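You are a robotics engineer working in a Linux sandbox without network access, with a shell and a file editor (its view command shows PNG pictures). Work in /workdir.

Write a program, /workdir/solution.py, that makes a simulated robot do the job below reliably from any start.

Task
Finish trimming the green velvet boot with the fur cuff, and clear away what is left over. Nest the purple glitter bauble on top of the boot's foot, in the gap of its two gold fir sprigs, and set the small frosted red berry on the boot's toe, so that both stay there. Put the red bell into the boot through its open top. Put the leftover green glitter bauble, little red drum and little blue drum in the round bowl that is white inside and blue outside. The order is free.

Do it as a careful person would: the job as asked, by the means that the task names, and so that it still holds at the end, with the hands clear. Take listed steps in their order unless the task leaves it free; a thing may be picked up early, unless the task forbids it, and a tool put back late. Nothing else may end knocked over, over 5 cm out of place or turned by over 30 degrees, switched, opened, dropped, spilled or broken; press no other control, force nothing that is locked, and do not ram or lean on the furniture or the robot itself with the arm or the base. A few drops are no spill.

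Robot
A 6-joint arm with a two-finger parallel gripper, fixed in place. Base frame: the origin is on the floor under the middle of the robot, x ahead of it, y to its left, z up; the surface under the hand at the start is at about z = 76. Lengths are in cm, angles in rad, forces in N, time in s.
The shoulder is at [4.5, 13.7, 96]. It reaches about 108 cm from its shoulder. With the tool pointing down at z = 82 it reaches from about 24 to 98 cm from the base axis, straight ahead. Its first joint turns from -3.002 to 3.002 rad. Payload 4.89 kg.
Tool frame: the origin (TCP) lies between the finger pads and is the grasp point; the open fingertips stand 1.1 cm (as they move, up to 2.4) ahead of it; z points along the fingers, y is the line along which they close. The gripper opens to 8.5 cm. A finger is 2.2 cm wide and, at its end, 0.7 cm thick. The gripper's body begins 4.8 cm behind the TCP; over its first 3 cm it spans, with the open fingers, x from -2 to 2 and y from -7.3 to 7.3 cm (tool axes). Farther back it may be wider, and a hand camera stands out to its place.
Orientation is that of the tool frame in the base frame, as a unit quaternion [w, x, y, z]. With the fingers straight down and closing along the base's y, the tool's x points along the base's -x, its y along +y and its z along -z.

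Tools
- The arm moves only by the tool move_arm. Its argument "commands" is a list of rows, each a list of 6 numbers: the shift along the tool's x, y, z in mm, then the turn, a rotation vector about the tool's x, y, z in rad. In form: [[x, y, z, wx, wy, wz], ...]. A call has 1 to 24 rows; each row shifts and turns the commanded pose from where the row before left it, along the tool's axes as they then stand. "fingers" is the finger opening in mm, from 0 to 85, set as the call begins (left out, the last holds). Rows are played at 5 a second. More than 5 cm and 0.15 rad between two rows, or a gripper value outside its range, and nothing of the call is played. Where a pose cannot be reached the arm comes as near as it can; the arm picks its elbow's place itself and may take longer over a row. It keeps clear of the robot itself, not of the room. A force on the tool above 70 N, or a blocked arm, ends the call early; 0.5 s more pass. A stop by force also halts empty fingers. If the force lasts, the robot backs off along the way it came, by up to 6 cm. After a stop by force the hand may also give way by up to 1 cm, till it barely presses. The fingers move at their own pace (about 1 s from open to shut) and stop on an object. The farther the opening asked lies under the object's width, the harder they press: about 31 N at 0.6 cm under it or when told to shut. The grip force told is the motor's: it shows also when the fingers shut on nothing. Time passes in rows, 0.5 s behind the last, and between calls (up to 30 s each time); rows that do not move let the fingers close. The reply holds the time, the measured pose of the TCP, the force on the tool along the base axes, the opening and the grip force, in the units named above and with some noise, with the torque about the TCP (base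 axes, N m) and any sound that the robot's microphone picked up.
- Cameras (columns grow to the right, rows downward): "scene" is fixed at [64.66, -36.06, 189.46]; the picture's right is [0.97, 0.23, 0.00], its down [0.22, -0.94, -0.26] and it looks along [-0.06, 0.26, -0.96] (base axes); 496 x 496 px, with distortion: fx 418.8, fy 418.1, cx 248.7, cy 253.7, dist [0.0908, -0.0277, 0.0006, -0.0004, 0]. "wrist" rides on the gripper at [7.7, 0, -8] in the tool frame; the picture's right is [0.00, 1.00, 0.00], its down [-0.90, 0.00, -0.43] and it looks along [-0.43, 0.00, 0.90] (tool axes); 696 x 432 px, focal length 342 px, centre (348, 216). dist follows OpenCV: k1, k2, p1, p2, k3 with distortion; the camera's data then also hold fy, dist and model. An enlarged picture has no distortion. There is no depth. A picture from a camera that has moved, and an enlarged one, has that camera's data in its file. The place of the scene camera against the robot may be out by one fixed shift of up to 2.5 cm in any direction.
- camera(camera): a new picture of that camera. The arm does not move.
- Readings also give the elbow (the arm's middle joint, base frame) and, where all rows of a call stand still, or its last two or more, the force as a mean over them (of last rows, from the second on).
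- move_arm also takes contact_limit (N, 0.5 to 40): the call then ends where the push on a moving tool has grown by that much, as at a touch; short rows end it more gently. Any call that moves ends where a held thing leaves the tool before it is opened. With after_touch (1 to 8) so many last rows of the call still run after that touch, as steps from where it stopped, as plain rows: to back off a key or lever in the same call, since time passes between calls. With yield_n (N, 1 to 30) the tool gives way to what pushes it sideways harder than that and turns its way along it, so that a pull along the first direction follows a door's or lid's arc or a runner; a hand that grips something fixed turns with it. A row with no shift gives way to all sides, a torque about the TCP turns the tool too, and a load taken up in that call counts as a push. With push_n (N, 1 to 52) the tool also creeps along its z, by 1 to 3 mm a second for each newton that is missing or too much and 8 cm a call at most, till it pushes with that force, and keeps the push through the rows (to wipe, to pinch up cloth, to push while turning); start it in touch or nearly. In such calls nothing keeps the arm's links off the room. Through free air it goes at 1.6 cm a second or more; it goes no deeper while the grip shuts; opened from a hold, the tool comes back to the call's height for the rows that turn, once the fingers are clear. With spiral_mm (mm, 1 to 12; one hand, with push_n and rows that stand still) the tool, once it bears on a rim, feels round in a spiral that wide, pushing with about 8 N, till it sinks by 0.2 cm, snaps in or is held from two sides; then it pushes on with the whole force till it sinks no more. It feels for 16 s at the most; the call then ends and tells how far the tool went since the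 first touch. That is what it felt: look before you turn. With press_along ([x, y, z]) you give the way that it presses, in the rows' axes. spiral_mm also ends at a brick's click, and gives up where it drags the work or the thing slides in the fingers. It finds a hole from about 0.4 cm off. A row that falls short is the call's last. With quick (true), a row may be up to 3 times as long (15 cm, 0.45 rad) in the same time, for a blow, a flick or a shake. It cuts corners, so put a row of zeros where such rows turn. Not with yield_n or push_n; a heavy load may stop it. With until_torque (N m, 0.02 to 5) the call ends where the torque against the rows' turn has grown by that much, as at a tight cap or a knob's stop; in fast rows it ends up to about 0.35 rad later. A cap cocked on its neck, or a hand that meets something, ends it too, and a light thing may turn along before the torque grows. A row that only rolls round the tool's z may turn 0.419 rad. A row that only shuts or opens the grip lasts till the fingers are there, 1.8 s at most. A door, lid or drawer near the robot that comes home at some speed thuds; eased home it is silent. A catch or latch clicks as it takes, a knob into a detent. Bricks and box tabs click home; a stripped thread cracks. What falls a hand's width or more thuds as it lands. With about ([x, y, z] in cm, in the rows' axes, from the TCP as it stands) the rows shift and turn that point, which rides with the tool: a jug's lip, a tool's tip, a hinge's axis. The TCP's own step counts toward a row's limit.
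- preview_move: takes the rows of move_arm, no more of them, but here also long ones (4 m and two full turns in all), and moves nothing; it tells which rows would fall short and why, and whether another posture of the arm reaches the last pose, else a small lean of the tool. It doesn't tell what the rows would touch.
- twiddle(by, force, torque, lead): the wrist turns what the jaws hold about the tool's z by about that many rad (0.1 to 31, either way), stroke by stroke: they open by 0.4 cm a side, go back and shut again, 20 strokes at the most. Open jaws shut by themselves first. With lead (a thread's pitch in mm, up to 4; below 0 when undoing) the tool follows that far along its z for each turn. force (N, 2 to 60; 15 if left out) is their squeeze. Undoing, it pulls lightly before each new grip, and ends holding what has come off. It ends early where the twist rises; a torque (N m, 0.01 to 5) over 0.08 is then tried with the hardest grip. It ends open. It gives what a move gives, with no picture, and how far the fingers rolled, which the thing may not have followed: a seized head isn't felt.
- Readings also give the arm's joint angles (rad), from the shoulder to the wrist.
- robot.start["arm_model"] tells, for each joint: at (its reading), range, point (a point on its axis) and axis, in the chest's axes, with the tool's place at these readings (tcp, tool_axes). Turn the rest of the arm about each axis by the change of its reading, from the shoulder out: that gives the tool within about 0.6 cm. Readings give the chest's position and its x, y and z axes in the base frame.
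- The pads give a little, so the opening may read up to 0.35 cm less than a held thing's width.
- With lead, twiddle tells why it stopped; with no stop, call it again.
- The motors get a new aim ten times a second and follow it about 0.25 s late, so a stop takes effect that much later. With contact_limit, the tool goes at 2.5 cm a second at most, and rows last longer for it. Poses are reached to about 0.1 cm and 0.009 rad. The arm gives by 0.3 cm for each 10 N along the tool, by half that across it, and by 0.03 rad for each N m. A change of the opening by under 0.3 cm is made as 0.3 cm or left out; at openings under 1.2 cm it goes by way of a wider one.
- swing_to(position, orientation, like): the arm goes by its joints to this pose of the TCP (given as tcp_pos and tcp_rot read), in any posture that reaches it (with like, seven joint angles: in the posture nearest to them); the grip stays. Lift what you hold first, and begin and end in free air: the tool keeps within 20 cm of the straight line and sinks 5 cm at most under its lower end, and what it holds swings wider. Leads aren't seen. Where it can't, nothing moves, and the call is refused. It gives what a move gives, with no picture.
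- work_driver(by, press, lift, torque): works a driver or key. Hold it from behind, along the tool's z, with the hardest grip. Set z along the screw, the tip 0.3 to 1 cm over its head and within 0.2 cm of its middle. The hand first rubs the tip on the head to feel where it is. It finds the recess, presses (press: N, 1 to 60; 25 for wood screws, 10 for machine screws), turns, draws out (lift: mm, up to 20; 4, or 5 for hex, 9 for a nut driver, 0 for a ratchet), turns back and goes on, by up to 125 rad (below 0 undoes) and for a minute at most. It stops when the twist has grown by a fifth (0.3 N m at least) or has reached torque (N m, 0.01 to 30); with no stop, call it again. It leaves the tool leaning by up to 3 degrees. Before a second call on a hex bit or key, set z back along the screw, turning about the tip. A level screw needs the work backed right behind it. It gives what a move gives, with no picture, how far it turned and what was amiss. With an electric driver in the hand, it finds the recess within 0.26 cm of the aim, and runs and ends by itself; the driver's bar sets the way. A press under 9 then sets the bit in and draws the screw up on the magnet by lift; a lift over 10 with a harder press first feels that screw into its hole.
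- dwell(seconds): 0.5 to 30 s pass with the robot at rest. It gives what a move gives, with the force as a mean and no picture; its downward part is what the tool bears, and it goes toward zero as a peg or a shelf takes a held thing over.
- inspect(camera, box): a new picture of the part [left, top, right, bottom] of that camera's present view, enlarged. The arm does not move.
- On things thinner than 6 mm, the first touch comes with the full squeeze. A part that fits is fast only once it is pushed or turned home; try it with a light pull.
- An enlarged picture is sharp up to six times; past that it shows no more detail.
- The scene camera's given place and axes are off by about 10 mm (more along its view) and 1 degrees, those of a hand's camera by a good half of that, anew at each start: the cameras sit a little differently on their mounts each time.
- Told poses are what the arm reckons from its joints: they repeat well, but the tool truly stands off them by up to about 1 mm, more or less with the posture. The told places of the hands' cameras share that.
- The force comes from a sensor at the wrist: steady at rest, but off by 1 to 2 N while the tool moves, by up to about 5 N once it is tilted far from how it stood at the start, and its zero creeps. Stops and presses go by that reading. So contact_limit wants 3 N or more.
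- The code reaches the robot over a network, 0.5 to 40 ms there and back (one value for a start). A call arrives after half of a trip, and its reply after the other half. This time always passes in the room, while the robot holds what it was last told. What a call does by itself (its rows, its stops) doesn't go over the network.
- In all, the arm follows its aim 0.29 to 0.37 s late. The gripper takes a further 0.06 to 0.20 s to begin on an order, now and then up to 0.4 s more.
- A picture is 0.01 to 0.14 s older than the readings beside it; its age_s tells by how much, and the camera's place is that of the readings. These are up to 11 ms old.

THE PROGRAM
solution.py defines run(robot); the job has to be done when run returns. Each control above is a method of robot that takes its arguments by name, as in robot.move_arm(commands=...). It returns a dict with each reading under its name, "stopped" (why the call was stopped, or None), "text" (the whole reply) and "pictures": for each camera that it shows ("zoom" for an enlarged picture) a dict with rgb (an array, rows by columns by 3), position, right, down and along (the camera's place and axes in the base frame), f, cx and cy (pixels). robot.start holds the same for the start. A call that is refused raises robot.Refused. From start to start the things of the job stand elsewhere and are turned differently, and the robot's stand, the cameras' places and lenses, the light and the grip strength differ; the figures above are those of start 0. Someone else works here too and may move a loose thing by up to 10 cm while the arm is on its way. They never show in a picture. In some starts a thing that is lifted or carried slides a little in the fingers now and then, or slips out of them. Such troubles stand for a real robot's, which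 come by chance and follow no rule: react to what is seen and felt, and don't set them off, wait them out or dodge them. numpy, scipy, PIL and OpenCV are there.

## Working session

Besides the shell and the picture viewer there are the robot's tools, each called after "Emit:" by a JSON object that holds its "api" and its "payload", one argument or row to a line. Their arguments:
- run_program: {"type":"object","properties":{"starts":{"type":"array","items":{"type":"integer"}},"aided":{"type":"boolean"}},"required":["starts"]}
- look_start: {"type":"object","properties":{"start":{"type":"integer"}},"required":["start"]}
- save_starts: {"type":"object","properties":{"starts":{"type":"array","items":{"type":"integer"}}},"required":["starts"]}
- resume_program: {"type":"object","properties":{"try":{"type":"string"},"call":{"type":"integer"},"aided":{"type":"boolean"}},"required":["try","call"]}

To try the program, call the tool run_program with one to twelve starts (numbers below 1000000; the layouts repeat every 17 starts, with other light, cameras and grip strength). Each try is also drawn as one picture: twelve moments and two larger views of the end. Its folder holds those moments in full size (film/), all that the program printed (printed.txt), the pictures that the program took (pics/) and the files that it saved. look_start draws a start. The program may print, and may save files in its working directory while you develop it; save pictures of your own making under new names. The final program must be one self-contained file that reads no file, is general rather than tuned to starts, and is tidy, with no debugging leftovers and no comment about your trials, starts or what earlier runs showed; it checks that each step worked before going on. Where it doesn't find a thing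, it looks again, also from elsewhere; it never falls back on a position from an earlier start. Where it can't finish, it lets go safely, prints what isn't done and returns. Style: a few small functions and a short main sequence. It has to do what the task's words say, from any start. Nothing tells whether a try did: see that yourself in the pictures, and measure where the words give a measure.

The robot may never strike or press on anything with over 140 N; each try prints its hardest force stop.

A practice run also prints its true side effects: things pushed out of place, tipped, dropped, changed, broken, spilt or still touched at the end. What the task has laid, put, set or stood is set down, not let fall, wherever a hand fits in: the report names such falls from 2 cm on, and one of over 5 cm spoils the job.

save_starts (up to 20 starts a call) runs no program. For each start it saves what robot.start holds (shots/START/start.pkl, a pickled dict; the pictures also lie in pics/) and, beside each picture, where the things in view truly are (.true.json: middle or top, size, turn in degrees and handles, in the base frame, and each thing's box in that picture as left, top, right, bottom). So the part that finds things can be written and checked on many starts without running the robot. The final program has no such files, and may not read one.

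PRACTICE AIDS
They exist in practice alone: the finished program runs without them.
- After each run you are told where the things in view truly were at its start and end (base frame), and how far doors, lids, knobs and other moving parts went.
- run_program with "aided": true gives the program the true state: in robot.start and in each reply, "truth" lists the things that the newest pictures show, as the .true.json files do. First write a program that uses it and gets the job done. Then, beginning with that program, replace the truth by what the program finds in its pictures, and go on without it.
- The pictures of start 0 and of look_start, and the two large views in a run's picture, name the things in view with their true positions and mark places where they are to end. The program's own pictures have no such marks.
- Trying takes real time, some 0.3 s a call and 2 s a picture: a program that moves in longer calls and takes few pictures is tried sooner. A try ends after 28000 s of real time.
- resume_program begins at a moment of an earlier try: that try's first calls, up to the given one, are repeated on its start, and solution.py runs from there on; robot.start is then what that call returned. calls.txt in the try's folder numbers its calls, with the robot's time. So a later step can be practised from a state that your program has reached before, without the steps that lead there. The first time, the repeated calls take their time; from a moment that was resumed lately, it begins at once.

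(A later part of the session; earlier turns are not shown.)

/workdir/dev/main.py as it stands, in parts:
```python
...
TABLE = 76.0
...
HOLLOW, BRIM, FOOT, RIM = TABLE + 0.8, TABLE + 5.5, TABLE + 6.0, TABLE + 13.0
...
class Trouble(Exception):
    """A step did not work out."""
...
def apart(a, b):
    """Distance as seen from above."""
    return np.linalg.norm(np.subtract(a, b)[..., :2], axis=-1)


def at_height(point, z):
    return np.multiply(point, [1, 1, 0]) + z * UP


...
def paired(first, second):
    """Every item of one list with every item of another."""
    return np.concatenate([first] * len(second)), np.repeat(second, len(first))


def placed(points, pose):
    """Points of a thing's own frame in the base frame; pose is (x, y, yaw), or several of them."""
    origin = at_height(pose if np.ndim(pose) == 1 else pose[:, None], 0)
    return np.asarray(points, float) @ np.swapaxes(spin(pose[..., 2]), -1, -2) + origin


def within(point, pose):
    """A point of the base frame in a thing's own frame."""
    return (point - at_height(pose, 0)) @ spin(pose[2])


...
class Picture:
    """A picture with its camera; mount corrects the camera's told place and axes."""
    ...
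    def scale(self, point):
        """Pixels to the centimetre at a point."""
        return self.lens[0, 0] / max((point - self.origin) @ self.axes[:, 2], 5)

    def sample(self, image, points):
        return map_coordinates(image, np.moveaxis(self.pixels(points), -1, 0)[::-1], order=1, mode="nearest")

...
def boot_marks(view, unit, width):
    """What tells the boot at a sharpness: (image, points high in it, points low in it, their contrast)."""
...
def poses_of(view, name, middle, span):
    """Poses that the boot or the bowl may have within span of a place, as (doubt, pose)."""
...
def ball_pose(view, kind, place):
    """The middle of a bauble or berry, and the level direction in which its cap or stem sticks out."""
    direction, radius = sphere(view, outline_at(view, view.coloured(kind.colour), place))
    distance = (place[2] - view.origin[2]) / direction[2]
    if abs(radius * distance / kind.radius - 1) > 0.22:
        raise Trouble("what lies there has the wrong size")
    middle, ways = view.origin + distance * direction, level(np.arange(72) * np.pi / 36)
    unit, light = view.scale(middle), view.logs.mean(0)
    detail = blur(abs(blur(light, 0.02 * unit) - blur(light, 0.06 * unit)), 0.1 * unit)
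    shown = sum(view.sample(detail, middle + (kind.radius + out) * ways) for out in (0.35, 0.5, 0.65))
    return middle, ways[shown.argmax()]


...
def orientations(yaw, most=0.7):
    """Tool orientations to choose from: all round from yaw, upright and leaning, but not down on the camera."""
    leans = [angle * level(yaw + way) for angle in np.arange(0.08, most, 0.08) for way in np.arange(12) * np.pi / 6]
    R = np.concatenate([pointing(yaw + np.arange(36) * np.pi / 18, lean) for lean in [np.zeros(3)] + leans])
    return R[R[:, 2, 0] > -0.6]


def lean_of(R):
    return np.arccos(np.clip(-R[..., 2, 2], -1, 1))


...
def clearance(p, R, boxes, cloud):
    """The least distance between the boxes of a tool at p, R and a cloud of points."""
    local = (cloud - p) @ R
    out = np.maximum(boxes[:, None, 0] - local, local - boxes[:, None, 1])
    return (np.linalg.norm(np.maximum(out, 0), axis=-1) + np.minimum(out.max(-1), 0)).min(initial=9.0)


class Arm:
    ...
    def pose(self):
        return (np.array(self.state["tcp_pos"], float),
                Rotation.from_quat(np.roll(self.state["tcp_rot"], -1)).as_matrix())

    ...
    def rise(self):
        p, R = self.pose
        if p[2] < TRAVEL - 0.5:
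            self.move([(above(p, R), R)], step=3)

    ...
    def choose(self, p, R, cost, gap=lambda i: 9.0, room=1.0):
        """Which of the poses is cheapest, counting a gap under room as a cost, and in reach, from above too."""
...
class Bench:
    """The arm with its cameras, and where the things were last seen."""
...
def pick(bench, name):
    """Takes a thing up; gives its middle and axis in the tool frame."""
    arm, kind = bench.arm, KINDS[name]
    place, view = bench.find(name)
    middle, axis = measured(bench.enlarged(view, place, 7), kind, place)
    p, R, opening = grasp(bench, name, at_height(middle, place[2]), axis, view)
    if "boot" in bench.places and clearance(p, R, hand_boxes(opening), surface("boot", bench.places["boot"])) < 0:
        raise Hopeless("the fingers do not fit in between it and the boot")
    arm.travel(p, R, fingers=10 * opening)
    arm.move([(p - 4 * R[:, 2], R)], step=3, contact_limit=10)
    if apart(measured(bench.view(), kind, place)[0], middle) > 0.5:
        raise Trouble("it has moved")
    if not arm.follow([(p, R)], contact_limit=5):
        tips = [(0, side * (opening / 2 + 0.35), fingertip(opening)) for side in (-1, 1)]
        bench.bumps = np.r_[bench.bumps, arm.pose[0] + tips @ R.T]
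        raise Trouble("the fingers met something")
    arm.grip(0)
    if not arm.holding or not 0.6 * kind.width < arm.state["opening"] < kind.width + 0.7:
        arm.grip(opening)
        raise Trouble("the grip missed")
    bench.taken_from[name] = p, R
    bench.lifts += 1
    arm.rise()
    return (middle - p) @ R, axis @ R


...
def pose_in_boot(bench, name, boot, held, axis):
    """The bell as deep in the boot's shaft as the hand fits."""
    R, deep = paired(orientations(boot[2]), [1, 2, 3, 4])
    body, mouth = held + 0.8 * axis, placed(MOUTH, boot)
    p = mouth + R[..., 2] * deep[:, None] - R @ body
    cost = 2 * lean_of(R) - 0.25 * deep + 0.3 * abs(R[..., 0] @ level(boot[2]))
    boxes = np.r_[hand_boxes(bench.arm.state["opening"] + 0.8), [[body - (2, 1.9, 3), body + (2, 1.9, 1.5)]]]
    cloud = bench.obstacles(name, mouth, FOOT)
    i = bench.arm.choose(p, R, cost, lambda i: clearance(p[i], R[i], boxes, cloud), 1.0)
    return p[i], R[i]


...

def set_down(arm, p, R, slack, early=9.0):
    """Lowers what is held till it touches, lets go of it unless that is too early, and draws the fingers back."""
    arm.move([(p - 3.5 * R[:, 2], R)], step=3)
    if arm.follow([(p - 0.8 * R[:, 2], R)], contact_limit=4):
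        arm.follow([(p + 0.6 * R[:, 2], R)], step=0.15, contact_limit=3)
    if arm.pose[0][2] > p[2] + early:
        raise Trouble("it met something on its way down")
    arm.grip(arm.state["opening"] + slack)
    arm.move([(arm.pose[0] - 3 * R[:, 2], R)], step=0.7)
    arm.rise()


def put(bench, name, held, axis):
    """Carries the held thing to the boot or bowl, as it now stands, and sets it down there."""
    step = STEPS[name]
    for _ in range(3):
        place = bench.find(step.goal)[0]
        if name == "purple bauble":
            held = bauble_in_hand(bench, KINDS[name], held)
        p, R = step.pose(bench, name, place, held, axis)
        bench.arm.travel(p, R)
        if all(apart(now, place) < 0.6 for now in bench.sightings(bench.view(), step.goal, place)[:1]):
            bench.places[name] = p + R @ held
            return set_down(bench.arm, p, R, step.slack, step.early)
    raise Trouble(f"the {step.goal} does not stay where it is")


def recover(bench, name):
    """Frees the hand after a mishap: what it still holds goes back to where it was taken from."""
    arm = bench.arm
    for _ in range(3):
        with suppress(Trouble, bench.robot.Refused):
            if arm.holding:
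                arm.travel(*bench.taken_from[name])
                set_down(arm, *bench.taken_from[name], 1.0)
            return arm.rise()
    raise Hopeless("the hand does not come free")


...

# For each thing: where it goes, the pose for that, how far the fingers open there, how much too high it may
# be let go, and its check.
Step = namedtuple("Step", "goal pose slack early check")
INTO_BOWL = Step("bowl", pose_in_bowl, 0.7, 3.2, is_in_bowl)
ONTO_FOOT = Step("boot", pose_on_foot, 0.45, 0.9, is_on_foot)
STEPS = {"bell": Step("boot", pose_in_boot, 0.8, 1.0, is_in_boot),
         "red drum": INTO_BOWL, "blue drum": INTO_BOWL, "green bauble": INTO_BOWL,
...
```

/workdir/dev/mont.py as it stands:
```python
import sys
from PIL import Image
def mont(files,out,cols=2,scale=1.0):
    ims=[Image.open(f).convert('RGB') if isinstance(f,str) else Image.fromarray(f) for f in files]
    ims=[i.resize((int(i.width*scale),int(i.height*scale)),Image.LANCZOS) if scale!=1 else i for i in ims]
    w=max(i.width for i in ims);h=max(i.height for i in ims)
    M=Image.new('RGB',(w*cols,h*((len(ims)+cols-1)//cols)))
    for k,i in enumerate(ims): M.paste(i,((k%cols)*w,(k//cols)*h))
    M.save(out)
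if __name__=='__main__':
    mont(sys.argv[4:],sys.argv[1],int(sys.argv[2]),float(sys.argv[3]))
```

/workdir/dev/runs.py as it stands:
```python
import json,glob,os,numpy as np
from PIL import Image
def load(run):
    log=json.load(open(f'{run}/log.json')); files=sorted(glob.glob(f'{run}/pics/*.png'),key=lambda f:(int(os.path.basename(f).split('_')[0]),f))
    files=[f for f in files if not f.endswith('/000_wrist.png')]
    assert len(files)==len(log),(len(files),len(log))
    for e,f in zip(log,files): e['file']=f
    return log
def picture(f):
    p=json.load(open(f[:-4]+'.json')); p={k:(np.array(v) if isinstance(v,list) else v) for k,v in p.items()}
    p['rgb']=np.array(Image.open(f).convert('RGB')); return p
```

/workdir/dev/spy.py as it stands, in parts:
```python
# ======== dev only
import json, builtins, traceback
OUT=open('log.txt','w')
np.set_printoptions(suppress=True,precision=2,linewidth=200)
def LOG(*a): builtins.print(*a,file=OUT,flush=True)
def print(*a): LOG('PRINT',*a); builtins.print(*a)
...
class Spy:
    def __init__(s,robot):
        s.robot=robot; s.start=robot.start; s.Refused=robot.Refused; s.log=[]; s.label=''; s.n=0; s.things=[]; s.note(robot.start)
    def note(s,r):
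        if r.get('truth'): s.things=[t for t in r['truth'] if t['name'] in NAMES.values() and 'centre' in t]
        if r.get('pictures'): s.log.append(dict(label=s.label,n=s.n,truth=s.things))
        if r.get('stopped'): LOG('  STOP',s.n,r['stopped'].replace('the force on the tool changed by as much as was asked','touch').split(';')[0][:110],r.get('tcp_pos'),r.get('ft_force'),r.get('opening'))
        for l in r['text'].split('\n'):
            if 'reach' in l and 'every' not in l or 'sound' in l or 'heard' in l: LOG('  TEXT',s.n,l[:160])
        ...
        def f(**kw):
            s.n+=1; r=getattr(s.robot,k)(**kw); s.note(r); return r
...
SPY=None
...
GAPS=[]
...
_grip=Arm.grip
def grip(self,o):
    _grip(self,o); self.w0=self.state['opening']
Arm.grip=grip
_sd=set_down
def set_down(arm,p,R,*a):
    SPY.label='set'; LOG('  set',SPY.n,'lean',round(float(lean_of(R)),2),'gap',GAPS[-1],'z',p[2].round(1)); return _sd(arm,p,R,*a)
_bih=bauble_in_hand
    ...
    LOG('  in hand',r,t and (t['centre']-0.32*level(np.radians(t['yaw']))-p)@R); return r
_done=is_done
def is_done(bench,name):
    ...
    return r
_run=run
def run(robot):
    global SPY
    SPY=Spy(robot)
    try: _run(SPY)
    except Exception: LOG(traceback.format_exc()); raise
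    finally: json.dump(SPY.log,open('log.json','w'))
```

```bash
cd /workdir && python3 - <<'E'
s=open('dev/main.py').read()
def rep(a,b,n=1):
    global s
    assert s.count(a)>=1,a
    s=s.replace(a,b)
rep('for out in (0.35, 0.5, 0.65))','for out in (0.4, 0.6, 0.8, 1.0))')
rep('''    bench.taken_from[name] = p, R
    bench.lifts += 1
''','''    bench.taken_from[name], bench.lifts = (p, R), bench.lifts + 1
    del bench.places[name]
''')
rep('''def set_down(arm, p, R, slack, early=9.0):
    """Lowers what is held till it touches, lets go of it unless that is too early, and draws the fingers back."""''','''def set_down(arm, p, R, slack, heights=(-np.inf, np.inf)):
    """Lowers what is held till it touches, lets go if that is within the heights over p, and draws back."""''')
rep('''(p + 0.6 * R[:, 2], R)], step=0.15, contact_limit=3)
    if arm.pose[0][2] > p[2] + early:
        raise Trouble("it met something on its way down")
''','''(p + R[:, 2], R)], step=0.15, contact_limit=3)
    if not heights[0] < (p - arm.pose[0]) @ R[:, 2] < heights[1]:
        raise Trouble("it does not touch down where it should")
''')
rep('''            bench.places[name] = p + R @ held
            return set_down(bench.arm, p, R, step.slack, step.early)
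''','''            set_down(bench.arm, p, R, step.slack, step.heights)
            bench.places[name] = p + R @ held
            return
''')
rep('''            return arm.rise()
''','''            bench.places.setdefault(name, at_height(arm.pose[0], TABLE + 1.5))
            return arm.rise()
''')
rep('''    i = bench.arm.choose(p, R, cost, lambda i: clearance(p[i], R[i], boxes, cloud), 1.0)
    return p[i], R[i]''','''    i = bench.arm.choose(p, R, cost, lambda i: clearance(p[i], R[i], boxes, cloud), 0.9)
    return p[i] - R[i, :, 2], R[i]''')
rep('paired(orientations(boot[2]), [1, 2, 3, 4])','paired(orientations(boot[2]), [2, 2.7, 3.4, 4.1])')
rep('''how far the fingers open there, how much too high it may
# be let go, and its check.
Step = namedtuple("Step", "goal pose slack early check")
INTO_BOWL = Step("bowl", pose_in_bowl, 0.7, 3.2, is_in_bowl)
ONTO_FOOT = Step("boot", pose_on_foot, 0.45, 0.9, is_on_foot)
STEPS = {"bell": Step("boot", pose_in_boot, 0.8, 1.0, is_in_boot),''','''how far the fingers open there, between what heights
# over that pose it may be let go, and its check.
Step = namedtuple("Step", "goal pose slack heights check")
INTO_BOWL = Step("bowl", pose_in_bowl, 0.7, (-0.85, 3.2), is_in_bowl)
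ONTO_FOOT = Step("boot", pose_on_foot, 0.45, (-0.85, 0.9), is_on_foot)
STEPS = {"bell": Step("boot", pose_in_boot, 0.8, (-2.0, 0.5), is_in_boot),''')
open('dev/main.py','w').write(s)

s=open('dev/spy.py').read()
a=s.index('_done=is_done'); b=s.index('_run=run')
s=s[:a]+'''def _wrapcheck(f):
    def g(bench,name):
        r=f(bench,name); x=''
        if name in('berry','purple bauble') and r: x=within(bench.places[name],bench.places['boot'])[:2]
        if not r or len(x): LOG('  done',name,r,x,SPY.n)
        return r
    return g
for k in STEPS: STEPS[k]=STEPS[k]._replace(check=_wrapcheck(STEPS[k].check))
_shaft=shows_in_shaft
def shows_in_shaft(b,boot,slant):
    r=_shaft(b,boot,slant)
    if not r: LOG('  not in shaft',slant)
    return r
_sight=Bench.sightings
def sightings(self,view,name,near=None,limit=1.0):
    r=_sight(self,view,name,near,limit)
    if sys._getframe(1).f_code.co_name=='put' and (not r or apart(r[0],near)>0.3): LOG('  recheck',name,r[:1] and apart(r[0],near).round(2),SPY.n)
    return r
Bench.sightings=sightings
'''+s[b:]
s=s.replace('import json,','import sys, json,')
s=s.replace("""SPY.label='set'; LOG('  set',SPY.n,'lean',round(float(lean_of(R)),2),'gap',GAPS[-1],'z',p[2].round(1)); return _sd(arm,p,R,*a)""",
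"""SPY.label='set'; SPY.target=p,R; LOG('  set',SPY.n,'lean',round(float(lean_of(R)),2),'gap',GAPS[-1],'z',p[2].round(1),end=' '); _sd(arm,p,R,*a); SPY.target=None""")
s=s.replace("    _grip(self,o); self.w0","    if o and SPY.target: LOG('height',round((SPY.target[0]-self.pose[0])@SPY.target[1][:,2],2)); SPY.target=None\n    _grip(self,o); self.w0")
s=s.replace("s.things=[]; s.note","s.things=[]; s.target=None; s.sprigs=[]; s.note")
s=s.replace("def LOG(*a): builtins.print(*a,","def LOG(*a,**k): builtins.print(*a,**k,")
s=s.replace("if r.get('stopped'): LOG(","if r.get('stopped') and not (s.target and 'as much' in r['stopped']): LOG(")
s=s.replace("        if r.get('pictures'):","""        if r.get('truth') and s.things:
            B=[t for t in s.things if 'boot' in t['name']]
            if B: s.last=(B[0],[t for t in r['truth'] if 'centre' in t and apart(t['centre'],B[0]['centre'])<16 and t is not B[0]])
        if r.get('pictures'):""")
s=s.replace("    finally: json.dump","""    finally:
        if hasattr(SPY,'last'):
            B,T=SPY.last; pose=np.r_[B['centre'][:2],np.radians(B['yaw'])]
            LOG('END',[(t['name'][:12],within(np.array(t['centre']),pose).round(1).tolist()) for t in T if t['name'][:4] in('gold','glit','fros','bell')])
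        json.dump""")
open('dev/spy.py','w').write(s)
E
cat dev/main.py dev/spy.py > solution.py; python3 -c "import ast;ast.parse(open('solution.py').read())"
```

```text
(no output)
```

Emit:
{"api": "run_program", "payload": {
  "starts": [0,1,2,3,5,6],
  "aided": true
}}

```text
start 0: the program ran to its end; ended at 274 s after 216 calls; force stops 0; side effects: none; picture: runs/013_start0/film.png
truly, at the start (base frame, cm): glitter bauble middle [30.8, 10.4, 77.5], turned 106.0 degrees; gap between the sprigs top [91.7, 4.7, 82.0], turned -52.0 degrees; frosted craft berry middle [66.1, 1.8, 76.8], turned 12.0 degrees; boot toe top [93.0, 2.0, 82.0], turned -52.0 degrees; bell ornament middle [101.4, -33.7, 77.7], turned -77.0 degrees; velvet boot ornament middle [89.0, 7.8, 82.6], turned -52.0 degrees; drum ornament middle [65.3, 18.0, 77.3], turned 150.0 degrees; cereal bowl middle [32.4, -17.3, 78.7], turned -170.0 degrees; drum ornament middle [51.6, 1.5, 77.3], turned 112.0 degrees; glitter bauble middle [40.8, 15.7, 77.5], turned 103.0 degrees
truly, at the end (base frame, cm): glitter bauble middle [92.0, 4.7, 83.5], turned 109.0 degrees; gap between the sprigs top [91.7, 4.7, 82.0], turned -52.0 degrees; frosted craft berry middle [93.9, 1.5, 82.8], turned -31.0 degrees; boot toe top [93.0, 2.0, 82.0], turned -52.0 degrees; bell ornament middle [87.9, 11.1, 77.9], turned -178.0 degrees; velvet boot ornament middle [89.0, 7.8, 82.6], turned -52.0 degrees; drum ornament middle [31.1, -16.6, 78.1], turned 53.0 degrees; cereal bowl middle [32.8, -16.9, 78.7], turned -169.0 degrees; drum ornament middle [33.7, -18.3, 78.1], turned 60.0 degrees; glitter bauble middle [34.0, -15.1, 78.5], turned 45.0 degrees; gold fir sprig middle [93.6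, 7.8, 83.6], turned -52.0 degrees; gold fir sprig middle [88.5, 1.5, 83.4], turned -52.0 degrees; fill light switch middle [108.3, -8.1, 78.8], turned to 12.0 degrees (shut -12.0, open 12.0); drums drawer middle [102.7, 36.1, 86.8], slid to 0.0 (shut 0.0, open 11.5); baubles drawer middle [102.7, 36.1, 79.2], slid to 0.0 (shut 0.0, open 11.5); velvet offcut middle [76.1, 31.8, 76.1], its own corners [[74.6, 21.7, 76.1], [85.7, 31.6, 76.1], [77.7, 41.4, 76.1], [66.5, 31.6, 76.2]], 100% lying open
truly, parts that move: fill light switch turns from -12 (shut) to 12 (open) degrees: 12 at the start, 12 to 12 on the way, 12 at the end; drums drawer slides from 0 (shut) to 115 (open) mm: 0 at the start, 0 to 0 on the way, 0 at the end; baubles drawer slides from 0 (shut) to 115 (open) mm: 0 at the start, 0 to 0 on the way, 0 at the end
Done: the boot is trimmed and the leftovers are in the bowl.

start 1: the program ran to its end; ended at 274 s after 216 calls; force stops 0; side effects: none; picture: runs/013_start1/film.png
truly, at the start (base frame, cm): glitter bauble middle [50.5, -2.3, 77.5], turned 92.0 degrees; gap between the sprigs top [80.0, -36.0, 82.0], turned 167.0 degrees; frosted craft berry middle [41.7, -45.3, 76.8], turned -56.0 degrees; boot toe top [77.2, -34.8, 82.0], turned 167.0 degrees; bell ornament middle [67.1, -75.7, 77.7], turned -145.0 degrees; velvet boot ornament middle [84.0, -36.7, 82.6], turned 167.0 degrees; drum ornament middle [74.5, -15.5, 77.3], turned -54.0 degrees; cereal bowl middle [27.6, -34.9, 78.7], turned -136.0 degrees; drum ornament middle [68.2, -12.0, 77.3], turned 167.0 degrees; glitter bauble middle [46.1, -13.9, 77.5], turned -179.0 degrees
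truly, at the end (base frame, cm): glitter bauble middle [79.7, -36.3, 83.5], turned -46.0 degrees; gap between the sprigs top [80.0, -36.0, 82.0], turned 167.0 degrees; frosted craft berry middle [76.3, -34.7, 82.8], turned -174.0 degrees; boot toe top [77.2, -34.8, 82.0], turned 167.0 degrees; bell ornament middle [88.8, -35.8, 78.2], turned -101.0 degrees; velvet boot ornament middle [84.0, -36.7, 82.6], turned 167.0 degrees; drum ornament middle [26.5, -33.2, 78.1], turned -142.0 degrees; cereal bowl middle [27.6, -34.8, 78.7], turned -134.0 degrees; drum ornament middle [28.5, -36.4, 78.1], turned 30.0 degrees; glitter bauble middle [29.4, -33.7, 78.4], turned -147.0 degrees; gold fir sprig middle [80.5, -39.6, 83.6], turned 167.0 degrees; gold fir sprig middle [80.4, -31.5, 83.4], turned 167.0 degrees; wooden star middle [64.5, -50.8, 76.5], turned 157.0 degrees; wooden star middle [58.6, -50.6, 76.5], turned 145.0 degrees; fill light switch middle [95.6, -64.6, 78.8], turned to 12.0 degrees (shut -12.0, open 12.0); hot glue stick middle [48.8, -56.8, 83.4], turned -34.0 degrees
truly, parts that move: glue gun switch turns from -12 (shut) to 12 (open) degrees: 12 at the start, 12 to 12 on the way, 12 at the end; fill light switch turns from -12 (shut) to 12 (open) degrees: 12 at the start, 12 to 12 on the way, 12 at the end; glue gun feed collar slides from 0 (shut) to 4 (open) mm: -0 at the start, -0 to -0 on the way, -0 at the end; glue gun stand turns from 55 (shut) to 0 (open) degrees: -0 at the start, -0 to -0 on the way, -0 at the end; drums drawer slides from 0 (shut) to 115 (open) mm: 0 at the start, 0 to 0 on the way, 0 at the end
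Done: the boot is trimmed and the leftovers are in the bowl.

start 2: the program ran to its end; ended at 286 s after 218 calls; force stops 0; side effects: none; picture: runs/013_start2/film.png
truly, at the start (base frame, cm): glitter bauble middle [47.6, -6.6, 77.5], turned 146.0 degrees; gap between the sprigs top [96.9, 10.3, 82.0], turned -123.0 degrees; frosted craft berry middle [57.2, -24.5, 76.8], turned -31.0 degrees; boot toe top [94.8, 8.2, 82.0], turned -123.0 degrees; bell ornament middle [63.1, -27.6, 77.7], turned -90.0 degrees; velvet boot ornament middle [98.9, 13.9, 82.6], turned -123.0 degrees; drum ornament middle [66.5, 8.6, 77.3], turned 52.0 degrees; cereal bowl middle [39.1, -32.0, 78.7], turned -14.0 degrees; drum ornament middle [58.2, -6.5, 77.3], turned -23.0 degrees; glitter bauble middle [45.7, 26.1, 77.5], turned 137.0 degrees; hot glue stick middle [69.7, -35.7, 83.4], turned 11.0 degrees; glue gun switch middle [65.6, -35.1, 78.2], turned to 12.0 degrees (shut -12.0, open 12.0); glue gun middle [70.8, -35.5, 80.0], turned 11.0 degrees; glue gun trigger middle [71.4, -35.4, 78.8], turned to -0.0 degrees (shut 0.0, open 20.0); wooden star middle [72.2, -24.4, 76.5], turned -170.0 degrees
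truly, at the end (base frame, cm): glitter bauble middle [97.2, 10.2, 83.5], turned 42.0 degrees; gap between the sprigs top [96.7, 10.5, 82.0], turned -124.0 degrees; frosted craft berry middle [94.1, 8.0, 82.8], turned 155.0 degrees; boot toe top [94.5, 8.4, 82.0], turned -124.0 degrees; bell ornament middle [100.4, 19.6, 78.2], turned -45.0 degrees; velvet boot ornament middle [98.8, 14.0, 82.6], turned -124.0 degrees; drum ornament middle [37.9, -30.9, 78.1], turned -136.0 degrees; cereal bowl middle [39.4, -31.6, 78.7], turned -13.0 degrees; drum ornament middle [40.2, -33.2, 78.1], turned -130.0 degrees; glitter bauble middle [41.1, -30.1, 78.5], turned 50.0 degrees; gold fir sprig middle [92.6, 12.6, 83.4], turned -124.0 degrees; gold fir sprig middle [100.2, 9.7, 83.6], turned -124.0 degrees; drums drawer middle [102.7, 36.1, 86.8], slid to 0.0 (shut 0.0, open 11.5); baubles drawer middle [102.7, 36.1, 79.2], slid to 0.0 (shut 0.0, open 11.5); fill light switch middle [108.3, -8.1, 78.8], turned to 12.0 degrees (shut -12.0, open 12.0); velvet offcut middle [76.1, 31.8, 76.1], its own corners [[74.6, 21.8, 76.1], [85.7, 31.6, 76.1], [77.6, 41.4, 76.1], [66.5, 31.6, 76.2]], 100% lying open
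truly, parts that move: glue gun switch turns from -12 (shut) to 12 (open) degrees: 12 at the start, 12 to 12 on the way, 12 at the end; glue gun trigger turns from 0 (shut) to 20 (open) degrees: -0 at the start, -0 to -0 on the way, -0 at the end; fill light switch turns from -12 (shut) to 12 (open) degrees: 12 at the start, 12 to 12 on the way, 12 at the end; drums drawer slides from 0 (shut) to 115 (open) mm: 0 at the start, 0 to 0 on the way, 0 at the end; baubles drawer slides from 0 (shut) to 115 (open) mm: 0 at the start, 0 to 0 on the way, 0 at the end; berries drawer slides from 0 (shut) to 115 (open) mm: 0 at the start, 0 to 0 on the way, 0 at the end; glue gun stand turns from 55 (shut) to 0 (open) degrees: -0 at the start, -0 to -0 on the way, -0 at the end
Done: the boot is trimmed and the leftovers are in the bowl.

start 3: the program ran to its end; ended at 271 s after 218 calls; force stops 0; side effects: none; picture: runs/013_start3/film.png
truly, at the start (base frame, cm): glitter bauble middle [44.6, 4.4, 77.5], turned -30.0 degrees; gap between the sprigs top [90.0, 9.3, 82.0], turned 74.0 degrees; frosted craft berry middle [74.5, -6.5, 76.8], turned -143.0 degrees; boot toe top [91.4, 11.9, 82.0], turned 74.0 degrees; bell ornament middle [100.1, -28.7, 77.7], turned -20.0 degrees; velvet boot ornament middle [89.1, 5.3, 82.6], turned 74.0 degrees; drum ornament middle [71.5, 8.3, 77.3], turned 74.0 degrees; cereal bowl middle [44.2, -43.8, 78.7], turned 1.0 degrees; drum ornament middle [55.8, 4.4, 77.3], turned -90.0 degrees; glitter bauble middle [44.4, -3.3, 77.5], turned 109.0 degrees; hot glue stick middle [69.7, -35.7, 83.4], turned 11.0 degrees; glue gun switch middle [65.6, -35.1, 78.2], turned to 12.0 degrees (shut -12.0, open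 12.0); wooden star middle [72.2, -24.4, 76.5], turned -170.0 degrees; glue gun middle [70.8, -35.5, 80.0], turned 11.0 degrees; glue gun trigger middle [71.4, -35.4, 78.8], turned to -0.0 degrees (shut 0.0, open 20.0); wooden star middle [76.5, -20.4, 76.5], turned -158.0 degrees
truly, at the end (base frame, cm): glitter bauble middle [89.7, 9.5, 83.5], turned -126.0 degrees; gap between the sprigs top [90.0, 9.3, 82.0], turned 74.0 degrees; frosted craft berry middle [91.6, 13.1, 82.8], turned 86.0 degrees; boot toe top [91.4, 11.9, 82.0], turned 74.0 degrees; bell ornament middle [89.4, -0.7, 77.3], turned 152.0 degrees; velvet boot ornament middle [89.1, 5.3, 82.6], turned 74.0 degrees; drum ornament middle [42.9, -42.5, 78.1], turned 34.0 degrees; cereal bowl middle [44.4, -43.6, 78.7], turned 2.0 degrees; drum ornament middle [45.0, -45.1, 78.1], turned -129.0 degrees; glitter bauble middle [46.6, -42.6, 78.5], turned 29.0 degrees; gold fir sprig middle [94.5, 8.6, 83.4], turned 74.0 degrees; gold fir sprig middle [86.4, 9.0, 83.6], turned 74.0 degrees; fill light switch middle [108.3, -8.1, 78.8], turned to 12.0 degrees (shut -12.0, open 12.0); drums drawer middle [102.7, 36.1, 86.8], slid to 0.0 (shut 0.0, open 11.5); baubles drawer middle [102.7, 36.1, 79.2], slid to 0.0 (shut 0.0, open 11.5); velvet offcut middle [76.1, 31.8, 76.1], its own corners [[74.6, 21.7, 76.1], [85.7, 31.6, 76.1], [77.7, 41.4, 76.1], [66.5, 31.6, 76.2]], 100% lying open
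truly, parts that move: glue gun switch turns from -12 (shut) to 12 (open) degrees: 12 at the start, 12 to 12 on the way, 12 at the end; glue gun trigger turns from 0 (shut) to 20 (open) degrees: -0 at the start, -0 to -0 on the way, -0 at the end; glue gun feed collar slides from 0 (shut) to 4 (open) mm: -0 at the start, -0 to -0 on the way, -0 at the end; glue gun stand turns from 55 (shut) to 0 (open) degrees: -0 at the start, -0 to -0 on the way, -0 at the end; fill light switch turns from -12 (shut) to 12 (open) degrees: 12 at the start, 12 to 12 on the way, 12 at the end; drums drawer slides from 0 (shut) to 115 (open) mm: 0 at the start, 0 to 0 on the way, 0 at the end; baubles drawer slides from 0 (shut) to 115 (open) mm: 0 at the start, 0 to 0 on the way, 0 at the end
Done: the boot is trimmed and the leftovers are in the bowl.

start 5: the program ran to its end; ended at 278 s after 220 calls; force stops 0; side effects: none; picture: runs/013_start5/film.png
truly, at the start (base frame, cm): glitter bauble middle [30.9, 11.4, 77.5], turned 5.0 degrees; gap between the sprigs top [82.1, 10.0, 82.0], turned -38.0 degrees; frosted craft berry middle [63.9, -2.4, 76.8], turned 131.0 degrees; boot toe top [84.0, 7.7, 82.0], turned -38.0 degrees; bell ornament middle [85.5, -36.5, 77.7], turned -9.0 degrees; velvet boot ornament middle [78.8, 12.4, 82.6], turned -38.0 degrees; drum ornament middle [58.9, 21.3, 77.3], turned 34.0 degrees; cereal bowl middle [32.5, -12.5, 78.7], turned -77.0 degrees; drum ornament middle [58.9, 13.2, 77.3], turned 103.0 degrees; glitter bauble middle [43.6, 19.2, 77.5], turned -27.0 degrees; lamp shade middle [72.0, -40.2, 139.5], turned to 0.0 degrees (shut 0.0, open 40.0)
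truly, at the end (base frame, cm): glitter bauble middle [82.4, 10.1, 83.5], turned 121.0 degrees; gap between the sprigs top [82.0, 10.0, 82.0], turned -38.0 degrees; frosted craft berry middle [84.6, 6.9, 82.8], turned -48.0 degrees; boot toe top [84.0, 7.7, 82.0], turned -38.0 degrees; bell ornament middle [73.7, 14.1, 78.2], turned 43.0 degrees; velvet boot ornament middle [78.7, 12.4, 82.6], turned -38.0 degrees; cereal bowl middle [32.6, -12.4, 78.7], turned -79.0 degrees; gold fir sprig middle [83.2, 13.4, 83.6], turned -38.0 degrees; gold fir sprig middle [79.7, 6.1, 83.4], turned -38.0 degrees; velvet offcut middle [76.1, 36.8, 76.1], its own corners [[74.6, 26.7, 76.1], [85.7, 36.6, 76.1], [77.7, 46.4, 76.1], [66.5, 36.6, 76.2]], 100% lying open; fill light switch middle [108.3, -3.1, 78.8], turned to 12.0 degrees (shut -12.0, open 12.0); baubles drawer middle [102.7, 41.1, 79.2], slid to 0.0 (shut 0.0, open 11.5); wooden star middle [72.2, -19.4, 76.5], turned -170.0 degrees
truly, parts that move: lamp shade turns from 0 (shut) to 40 (open) degrees: 0 at the start, 0 to 0 on the way, 0 at the end; fill light switch turns from -12 (shut) to 12 (open) degrees: 12 at the start, 12 to 12 on the way, 12 at the end; drums drawer slides from 0 (shut) to 115 (open) mm: 0 at the start, 0 to 0 on the way, 0 at the end; baubles drawer slides from 0 (shut) to 115 (open) mm: 0 at the start, 0 to 0 on the way, 0 at the end; glue gun stand turns from 55 (shut) to 0 (open) degrees: -0 at the start, -0 to -0 on the way, -0 at the end; glue gun feed collar slides from 0 (shut) to 4 (open) mm: -0 at the start, -0 to -0 on the way, -0 at the end; glue gun trigger turns from 0 (shut) to 20 (open) degrees: -0 at the start, -0 to -0 on the way, -0 at the end; glue gun switch turns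 from -12 (shut) to 12 (open) degrees: 12 at the start, 12 to 12 on the way, 12 at the end
Done: the boot is trimmed and the leftovers are in the bowl.

start 6: the program ran to its end; ended at 334 s after 317 calls; force stops 0; side effects: none; picture: runs/013_start6/film.png
truly, at the start (base frame, cm): glitter bauble middle [44.3, -8.2, 77.5], turned -154.0 degrees; gap between the sprigs top [86.3, -4.1, 82.0], turned -160.0 degrees; frosted craft berry middle [67.4, -11.3, 76.8], turned -2.0 degrees; boot toe top [83.4, -4.5, 82.0], turned -160.0 degrees; bell ornament middle [95.0, -27.8, 77.7], turned 96.0 degrees; velvet boot ornament middle [90.1, -2.5, 82.6], turned -160.0 degrees; drum ornament middle [52.9, 2.3, 77.3], turned -11.0 degrees; cereal bowl middle [41.5, -36.9, 78.7], turned -43.0 degrees; drum ornament middle [71.2, 16.0, 77.3], turned -49.0 degrees; glitter bauble middle [50.7, 26.8, 77.5], turned -33.0 degrees
truly, at the end (base frame, cm): glitter bauble middle [86.4, -4.1, 83.5], turned -9.0 degrees; gap between the sprigs top [86.3, -4.0, 82.0], turned -160.0 degrees; frosted craft berry middle [82.5, -4.8, 82.8], turned -172.0 degrees; boot toe top [83.4, -4.5, 82.0], turned -160.0 degrees; bell ornament middle [94.4, 0.9, 78.2], turned -88.0 degrees; velvet boot ornament middle [90.1, -2.5, 82.6], turned -160.0 degrees; drum ornament middle [40.3, -35.6, 78.1], turned -138.0 degrees; cereal bowl middle [41.6, -36.8, 78.7], turned -44.0 degrees; drum ornament middle [42.8, -38.3, 78.1], turned -144.0 degrees; glitter bauble middle [43.1, -35.4, 78.4], turned -131.0 degrees; gold fir sprig middle [88.7, -6.8, 83.6], turned -160.0 degrees; gold fir sprig middle [84.2, 0.0, 83.4], turned -160.0 degrees; wooden star middle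 [76.5, -15.4, 76.5], turned -158.0 degrees; fill light switch middle [108.3, -3.1, 78.8], turned to 12.0 degrees (shut -12.0, open 12.0); wooden star middle [72.2, -19.4, 76.5], turned -170.0 degrees; glue gun feed collar middle [72.1, -30.2, 82.2], slid to -0.0 (shut 0.0, open 0.4)
truly, parts that move: glue gun switch turns from -12 (shut) to 12 (open) degrees: 12 at the start, 12 to 12 on the way, 12 at the end; glue gun trigger turns from 0 (shut) to 20 (open) degrees: -0 at the start, -0 to -0 on the way, -0 at the end; fill light switch turns from -12 (shut) to 12 (open) degrees: 12 at the start, 12 to 12 on the way, 12 at the end; glue gun feed collar slides from 0 (shut) to 4 (open) mm: -0 at the start, -0 to -0 on the way, -0 at the end; glue gun stand turns from 55 (shut) to 0 (open) degrees: -0 at the start, -0 to -0 on the way, -0 at the end; drums drawer slides from 0 (shut) to 115 (open) mm: 0 at the start, 0 to 0 on the way, 0 at the end; baubles drawer slides from 0 (shut) to 115 (open) mm: 0 at the start, 0 to 0 on the way, 0 at the end
purple bauble: the boot is nowhere to be seen
Done: the boot is trimmed and the leftovers are in the bowl.
```

```bash
cd /workdir && cat > dev/show.sh <<'E'
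for d in $(ls -d runs/$1_* | sort -V); do echo "#### $d"; sed -e 's/  held \[[^]]*\]/ /' -e 's/  in hand/ inhand/' $d/log.txt | awk '/^==/{printf "\n%s",$0;next} /^END|^survey/{printf "\n%s",$0;next} {printf "|%s",$0}' | tr -s ' ' | cut -c1-${2:-330}; echo; done
E
sh dev/show.sh 013
```

```text
#### runs/013_start0

survey [] [0.32 0.44 0.85] [ 0.27 0.09 -0.31]
== bell 23 26.3| w 3.68 3.68 30.4 lean 0.48 gap 9.0| recheck boot [] 41| set 41 lean 0.0 gap 0.43 z 89.2 height -1.07
== red drum 54 68.9| w 2.16 2.16 31.1 lean 0.01 gap 8.77| set 72 lean 0.0 gap 8.77 z 79.7 height 0.03
== blue drum 82 101.7| w 2.2 2.2 31.2 lean 0.0 gap 9.0| set 100 lean 0.0 gap 9.0 z 79.7 height -0.01
== green bauble 110 133.8| w 2.96 2.96 31.2 lean 0.0 gap 6.56| set 128 lean 0.0 gap 6.56 z 80.2 height -0.33
== berry 138 168.2| w 1.64 1.6 30.8 lean 0.0 gap 9.0| set 156 lean 0.0 gap 1.7 z 84.6 height -0.38| done berry True [ 7.54 -0.19] 166
== purple bauble 166 208.5| w 2.96 2.96 30.3 lean 0.08 gap 7.4| inhand [0.1 0. 1.72] [ 0.05 -0. 1.61]| set 186 lean 0.0 gap 0.24 z 85.2 height -0.11| done purple bauble True [4.56 0.27] 196| done berry True [ 7.57 -0.22] 212| done purple bauble True [4.57 0.29] 216|PRINT Done: the boot is trimmed and the leftovers are in the bow
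END [('glitter baub', [4.3, 0.5, 83.5]), ('frosted craf', [8.0, -0.0, 82.8]), ('bell ornamen', [-3.3, 1.2, 77.9]), ('gold fir spr', [2.8, 3.6, 83.6]), ('gold fir spr', [4.7, -4.3, 83.4])]

#### runs/013_start1

survey [] [-0.14 0. -0.11] [-0.45 -0.06 0.02]
== bell 23 26.5| w 3.69 3.69 31.7 lean 0.23 gap 5.36| set 41 lean 0.08 gap 0.44 z 89.3 height -1.01
== red drum 54 66.9| w 2.16 2.16 31.7 lean 0.01 gap 2.85| set 72 lean 0.0 gap 2.85 z 79.7 height -0.02
== blue drum 82 102.7| w 2.2 2.2 31.7 lean 0.01 gap 9.0| set 100 lean 0.0 gap 9.0 z 79.7 height -0.09
== green bauble 110 141.6| w 2.96 2.96 31.4 lean 0.0 gap 5.97| set 128 lean 0.0 gap 5.97 z 80.2 height 0.3
== berry 138 174.3| w 1.64 1.64 31.9 lean 0.01 gap 2.95| set 156 lean 0.0 gap 1.7 z 84.6 height 0.01| done berry True [ 7.67 -0.42] 166
== purple bauble 166 212.9| w 2.96 2.96 31.9 lean 0.01 gap 9.0| inhand [-0.03 -0. 1.71] [0.06 0.01 1.78]| set 186 lean 0.32 gap 0.55 z 85.1 height 0.01| done purple bauble True [4.55 0.24] 196| done berry True [ 7.7 -0.49] 212| done purple bauble True [4.58 0.23] 216|PRINT Done: the boot is trimmed and the leftovers are in the b
END [('glitter baub', [4.3, 0.6, 83.5]), ('frosted craf', [8.0, -0.2, 82.8]), ('bell ornamen', [-4.5, -2.0, 78.2]), ('gold fir spr', [2.8, 3.6, 83.6]), ('gold fir spr', [4.7, -4.3, 83.4])]

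#### runs/013_start2

survey [] [-0.33 0.42 1.41] [-0.24 0.2 0.14]
== bell 24 29.2| w 3.8 3.68 29.7 lean 0.01 gap 1.51| set 42 lean 0.32 gap 0.3 z 89.5 height -1.04
== red drum 55 70.0| w 2.2 2.2 29.6 lean 0.0 gap 9.0| set 73 lean 0.0 gap 9.0 z 79.7 height -0.08
== blue drum 83 107.7| w 2.16 2.16 29.7 lean 0.0 gap 4.86| set 101 lean 0.0 gap 4.86 z 79.7 height -0.09
== green bauble 111 145.6| w 2.96 2.96 29.7 lean 0.0 gap 9.0| set 129 lean 0.0 gap 9.0 z 80.2 height -0.29
== berry 139 185.7| w 1.64 1.64 29.6 lean 0.0 gap 4.78| set 159 lean 0.08 gap 1.09 z 84.6 height 0.03| done berry True [ 7.58 -0.17] 169
== purple bauble 169 224.7| w 2.96 2.96 29.7 lean 0.0 gap 9.0| inhand [0.05 0. 1.32] [-0. 0.08 1.39]| set 188 lean 0.16 gap 0.17 z 84.8 height -0.26| done purple bauble True [4.33 0.71] 198| done berry True [ 7.57 -0.17] 214| done purple bauble True [4.33 0.73] 218|PRINT Done: the boot is trimmed and the leftovers are in the bow
END [('glitter baub', [4.0, 0.8, 83.5]), ('frosted craf', [7.6, -0.5, 82.8]), ('bell ornamen', [-5.5, -1.8, 78.2]), ('gold fir spr', [4.6, -4.4, 83.4]), ('gold fir spr', [2.8, 3.6, 83.6])]

#### runs/013_start3

survey [] [ 0.17 -0.03 1.86] [-0.06 -0.28 0.15]
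== bell 24 27.9| w 3.8 3.8 41.8 lean 0.32 gap 6.9| set 42 lean 0.0 gap 0.47 z 89.3 height -1.07
== red drum 55 68.2| w 2.16 2.16 42.0 lean 0.0 gap 6.74| set 74 lean 0.0 gap 6.74 z 79.7 height -0.04
== blue drum 84 101.0| w 2.16 2.16 42.3 lean 0.0 gap 6.63| set 102 lean 0.0 gap 6.63 z 79.7 height -0.04
== green bauble 112 136.9| w 2.96 2.96 41.7 lean 0.0 gap 5.13| set 130 lean 0.0 gap 5.13 z 80.2 height 1.2
== berry 139 170.0| w 1.64 1.64 42.1 lean 0.0 gap 2.74| recheck boot [] 157| set 157 lean 0.0 gap 1.47 z 84.6 height 0.03| done berry True [ 7.89 -0.44] 167
== purple bauble 167 210.6| w 2.96 2.96 41.5 lean 0.01 gap 9.0| inhand [0.07 0. 1.56] [-0.01 0.05 1.67]| set 186 lean 0.24 gap 0.35 z 85.0 height 0.12| done purple bauble True [4.59 0.41] 196| done berry True [ 7.89 -0.41] 214| done purple bauble True [4.6 0.43] 218|PRINT Done: the boot is trimmed and the leftovers are in the bo
END [('glitter baub', [4.2, 0.6, 83.5]), ('frosted craf', [8.2, -0.3, 82.8]), ('bell ornamen', [-5.7, -1.9, 77.3]), ('gold fir spr', [4.7, -4.3, 83.4]), ('gold fir spr', [2.8, 3.6, 83.6])]

#### runs/013_start5

survey [] [-0.22 0.18 -0.76] [-0.05 -0.22 -0.63]
== bell 23 27.6| find bell [ 84.99 -36.61 77.95] err 0.52 0 calls 23 31| w 3.8 3.8 20.9 lean 0.01 gap 2.01| set 45 lean 0.0 gap 0.4 z 89.1 height -1.01
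== red drum 58 73.9| w 2.15 2.15 20.8 lean 0.01 gap 2.26| set 76 lean 0.08 gap 2.26 z 79.7 height 0.5
== blue drum 86 108.7| w 2.15 2.15 20.8 lean 0.0 gap 4.38| set 104 lean 0.0 gap 4.38 z 79.7 height -0.04
== green bauble 114 141.7| w 2.96 2.96 21.0 lean 0.0 gap 7.73| set 132 lean 0.0 gap 7.73 z 80.2 height 0.26
== berry 142 176.7| w 1.65 1.65 21.2 lean 0.0 gap 8.99| recheck boot [] 161| set 161 lean 0.0 gap 1.41 z 84.6 height -0.05| done berry True [ 7.73 -0.61] 171
== purple bauble 171 221.7| w 2.99 2.99 20.0 lean 0.08 gap 9.0| inhand [-0.04 -0. 1.7 ] [-0.14 0.03 1.72]| recheck boot [] 190| set 190 lean 0.24 gap 0.45 z 85.2 height 0.01| done purple bauble True [4.6 0.32] 200| done berry True [ 7.76 -0.59] 216| done purple bauble True [4.61 0.33] 220|PRINT Done: the boot is trimmed and the 
END [('glitter baub', [4.3, 0.5, 83.5]), ('frosted craf', [8.0, -0.7, 82.8]), ('bell ornamen', [-5.0, -1.7, 78.2]), ('gold fir spr', [2.9, 3.6, 83.6]), ('gold fir spr', [4.7, -4.3, 83.4])]

#### runs/013_start6

survey [] [-0.13 -0.52 0.67] [-0.59 -0.7 0.07]
== bell 26 27.1| find bell [ 94.99 -28.29 77.95] err 0.49 0 calls 26 34| w 3.82 3.82 25.2 lean 0.16 gap 5.37| set 49 lean 0.08 gap 0.35 z 88.9 height -1.09
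== red drum 62 72.0| find red drum [52.89 2.32 77.25] err 0.02 0 calls 62 70| w 2.2 2.16 24.4 lean 0.0 gap 7.88| set 84 lean 0.0 gap 7.88 z 79.7 height -0.01
== blue drum 94 108.9| find blue drum [71.15 15.82 77.25] err 0.18 0 calls 94 102| w 2.2 2.2 25.0 lean 0.01 gap 9.0| set 116 lean 0.0 gap 9.0 z 79.7 height -0.11
== green bauble 126 147.2| find green bauble [50.4 26.93 77.5 ] err 0.33 0 calls 126 134| w 2.95 2.95 24.5 lean 0.0 gap 9.0| set 148 lean 0.0 gap 9.0 z 80.2 height 0.22
== berry 158 186.3| find berry [ 66.99 -11.32 76.8 ] err 0.41 0 calls 158 167| w 1.66 1.66 24.9 lean 0.01 gap 5.48| recheck boot [] 181| set 181 lean 0.0 gap 1.41 z 84.6 height 0.03| done berry True [ 7.58 -0.41] 191
== purple bauble 191 227.0| w 2.95 2.95 24.9 lean 0.0 gap 9.0| inhand [-0.15 -0. 1.8 ] [ 0. -0.04 1.8 ]| recheck boot [] 210| set 210 lean 0.32 gap 0.56 z 85.2 height -0.01|PRINT purple bauble: the boot is nowhere to be seen| done berry True [ 7.57 -0.42] 313| done purple bauble True [4.36 0.11] 317|PRINT Done: the boot is trimm
END [('glitter baub', [4.0, 0.2, 83.5]), ('frosted craf', [7.9, -0.4, 82.8]), ('bell ornamen', [-5.2, -1.7, 78.2]), ('gold fir spr', [2.8, 3.6, 83.6]), ('gold fir spr', [4.7, -4.4, 83.4])]
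```

```bash
cd /workdir && cat > dev/t_boot2.py <<'E'
import sys,re; sys.path.insert(0,'/workdir/dev')
from runs import *; from main import *
np.set_printoptions(suppress=True,precision=2,linewidth=190)
def mount(r):
    v=[float(x) for x in re.findall(r'-?\d+\.\d*',open(r+'/log.txt').readline().split(']',1)[1])]
    return np.r_[v[:3],np.radians(v[3:6])]
def boot_of(e):
    t=[t for t in e['truth'] if 'boot' in t['name']]
    return np.r_[t[0]['centre'][:2],np.radians(t[0]['yaw'])] if t else None
if __name__=='__main__':
  r=sys.argv[1]; lo,hi=int(sys.argv[2]),int(sys.argv[3])
  for e in load(r):
    if not lo<=e['n']<=hi or 'wrist' not in e['file']: continue
    pose=boot_of(e)
    if pose is None: continue
    v=Picture(picture(e['file']),mount(r))
    unit=v.scale(at_height(pose,FOOT)); out=[]
    for w in (0.8,0.4,0.2,0.1):
        m=boot_marks(v,unit,w)
        cues=[np.tanh((v.sample(i,placed(h,pose))-v.sample(i,placed(l,pose)))/c) for i,h,l,c in m]
        out.append(np.array([c.mean()-0.5*c.std() for c in cues]))
    f=poses_of(v,'boot',pose,18)
    print(e['n'],e['label'],e['file'][-13:],*out,[ (round(float(0.25/d),2),round(float(apart(p,pose)),1)) for d,p in f[:3]])
E
python3 dev/t_boot2.py runs/013_start6 170 250
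```

```text
172 after berry 198_wrist.png [0. 0. 0.] [0. 0. 0.] [0. 0.] [0. 0.] [(0.01, 20.0), (0.01, 17.3)]
178 find boot 205_wrist.png [0.83 0.72 0.39] [0.83 0.72 0.45] [0.8  0.58] [0.71 0.57] [(0.64, 0.0), (0.01, 8.8), (0.01, 10.6)]
181 after boot 208_wrist.png [0.12 0.74 0.36] [0.03 0.73 0.39] [-0.06  0.54] [-0.03  0.5 ] [(0.01, 19.7), (0.01, 14.1), (0.02, 13.6)]
190 find boot 218_wrist.png [0.84 0.71 0.31] [0.83 0.69 0.36] [0.81 0.59] [0.74 0.58] [(0.65, 0.0), (0.01, 9.7), (0.01, 19.3)]
194 find purple bauble 223_wrist.png [0. 0. 0.] [0. 0. 0.] [0. 0.] [0. 0.] []
200 after purple bauble 229_wrist.png [-0.    0.   -0.27] [-0.01  0.   -0.27] [0. 0.] [0. 0.] []
206 find boot 236_wrist.png [0.84 0.73 0.31] [0.84 0.72 0.36] [0.82 0.62] [0.75 0.61] [(0.01, 10.8), (0.66, 0.1), (0.01, 10.6)]
207 after boot 237_wrist.png [0.84 0.72 0.3 ] [0.84 0.7  0.36] [0.8 0.6] [0.72 0.6 ] [(0.01, 10.9), (0.64, 0.0), (0.01, 10.0)]
210 after boot 240_wrist.png [0.02 0.73 0.45] [0.07 0.74 0.5 ] [0.09 0.6 ] [0.08 0.54] [(0.01, 7.6), (0.01, 8.4), (0.02, 2.1)]
219 find boot 250_wrist.png [0.84 0.74 0.3 ] [0.83 0.71 0.37] [0.78 0.64] [0.69 0.64] [(0.05, 5.6), (0.01, 4.8), (0.01, 10.4)]
231 find boot 263_wrist.png [-0.07 -0.2  -0.33] [-0.06 -0.21 -0.38] [-0.02 -0.01] [-0.01 -0.04] [(0.01, 17.0), (0.01, 20.2), (0.01, 21.7)]
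243 find boot 275_wrist.png [0.83 0.73 0.32] [0.83 0.71 0.38] [0.78 0.65] [0.69 0.63] [(0.68, 0.0), (0.01, 13.8), (0.01, 12.0)]
246 find boot 278_wrist.png [ 0.    0.   -0.01] [-0.   -0.01 -0.02] [-0.   -0.02] [-0.01 -0.02] [(0.01, 23.6), (0.01, 23.0)]
```

```bash
cd /workdir && python3 dev/mont.py /tmp/m.png 2 1 runs/013_start6/pics/{250,275,208,240}_wrist.png
```

```text
(no output)
```

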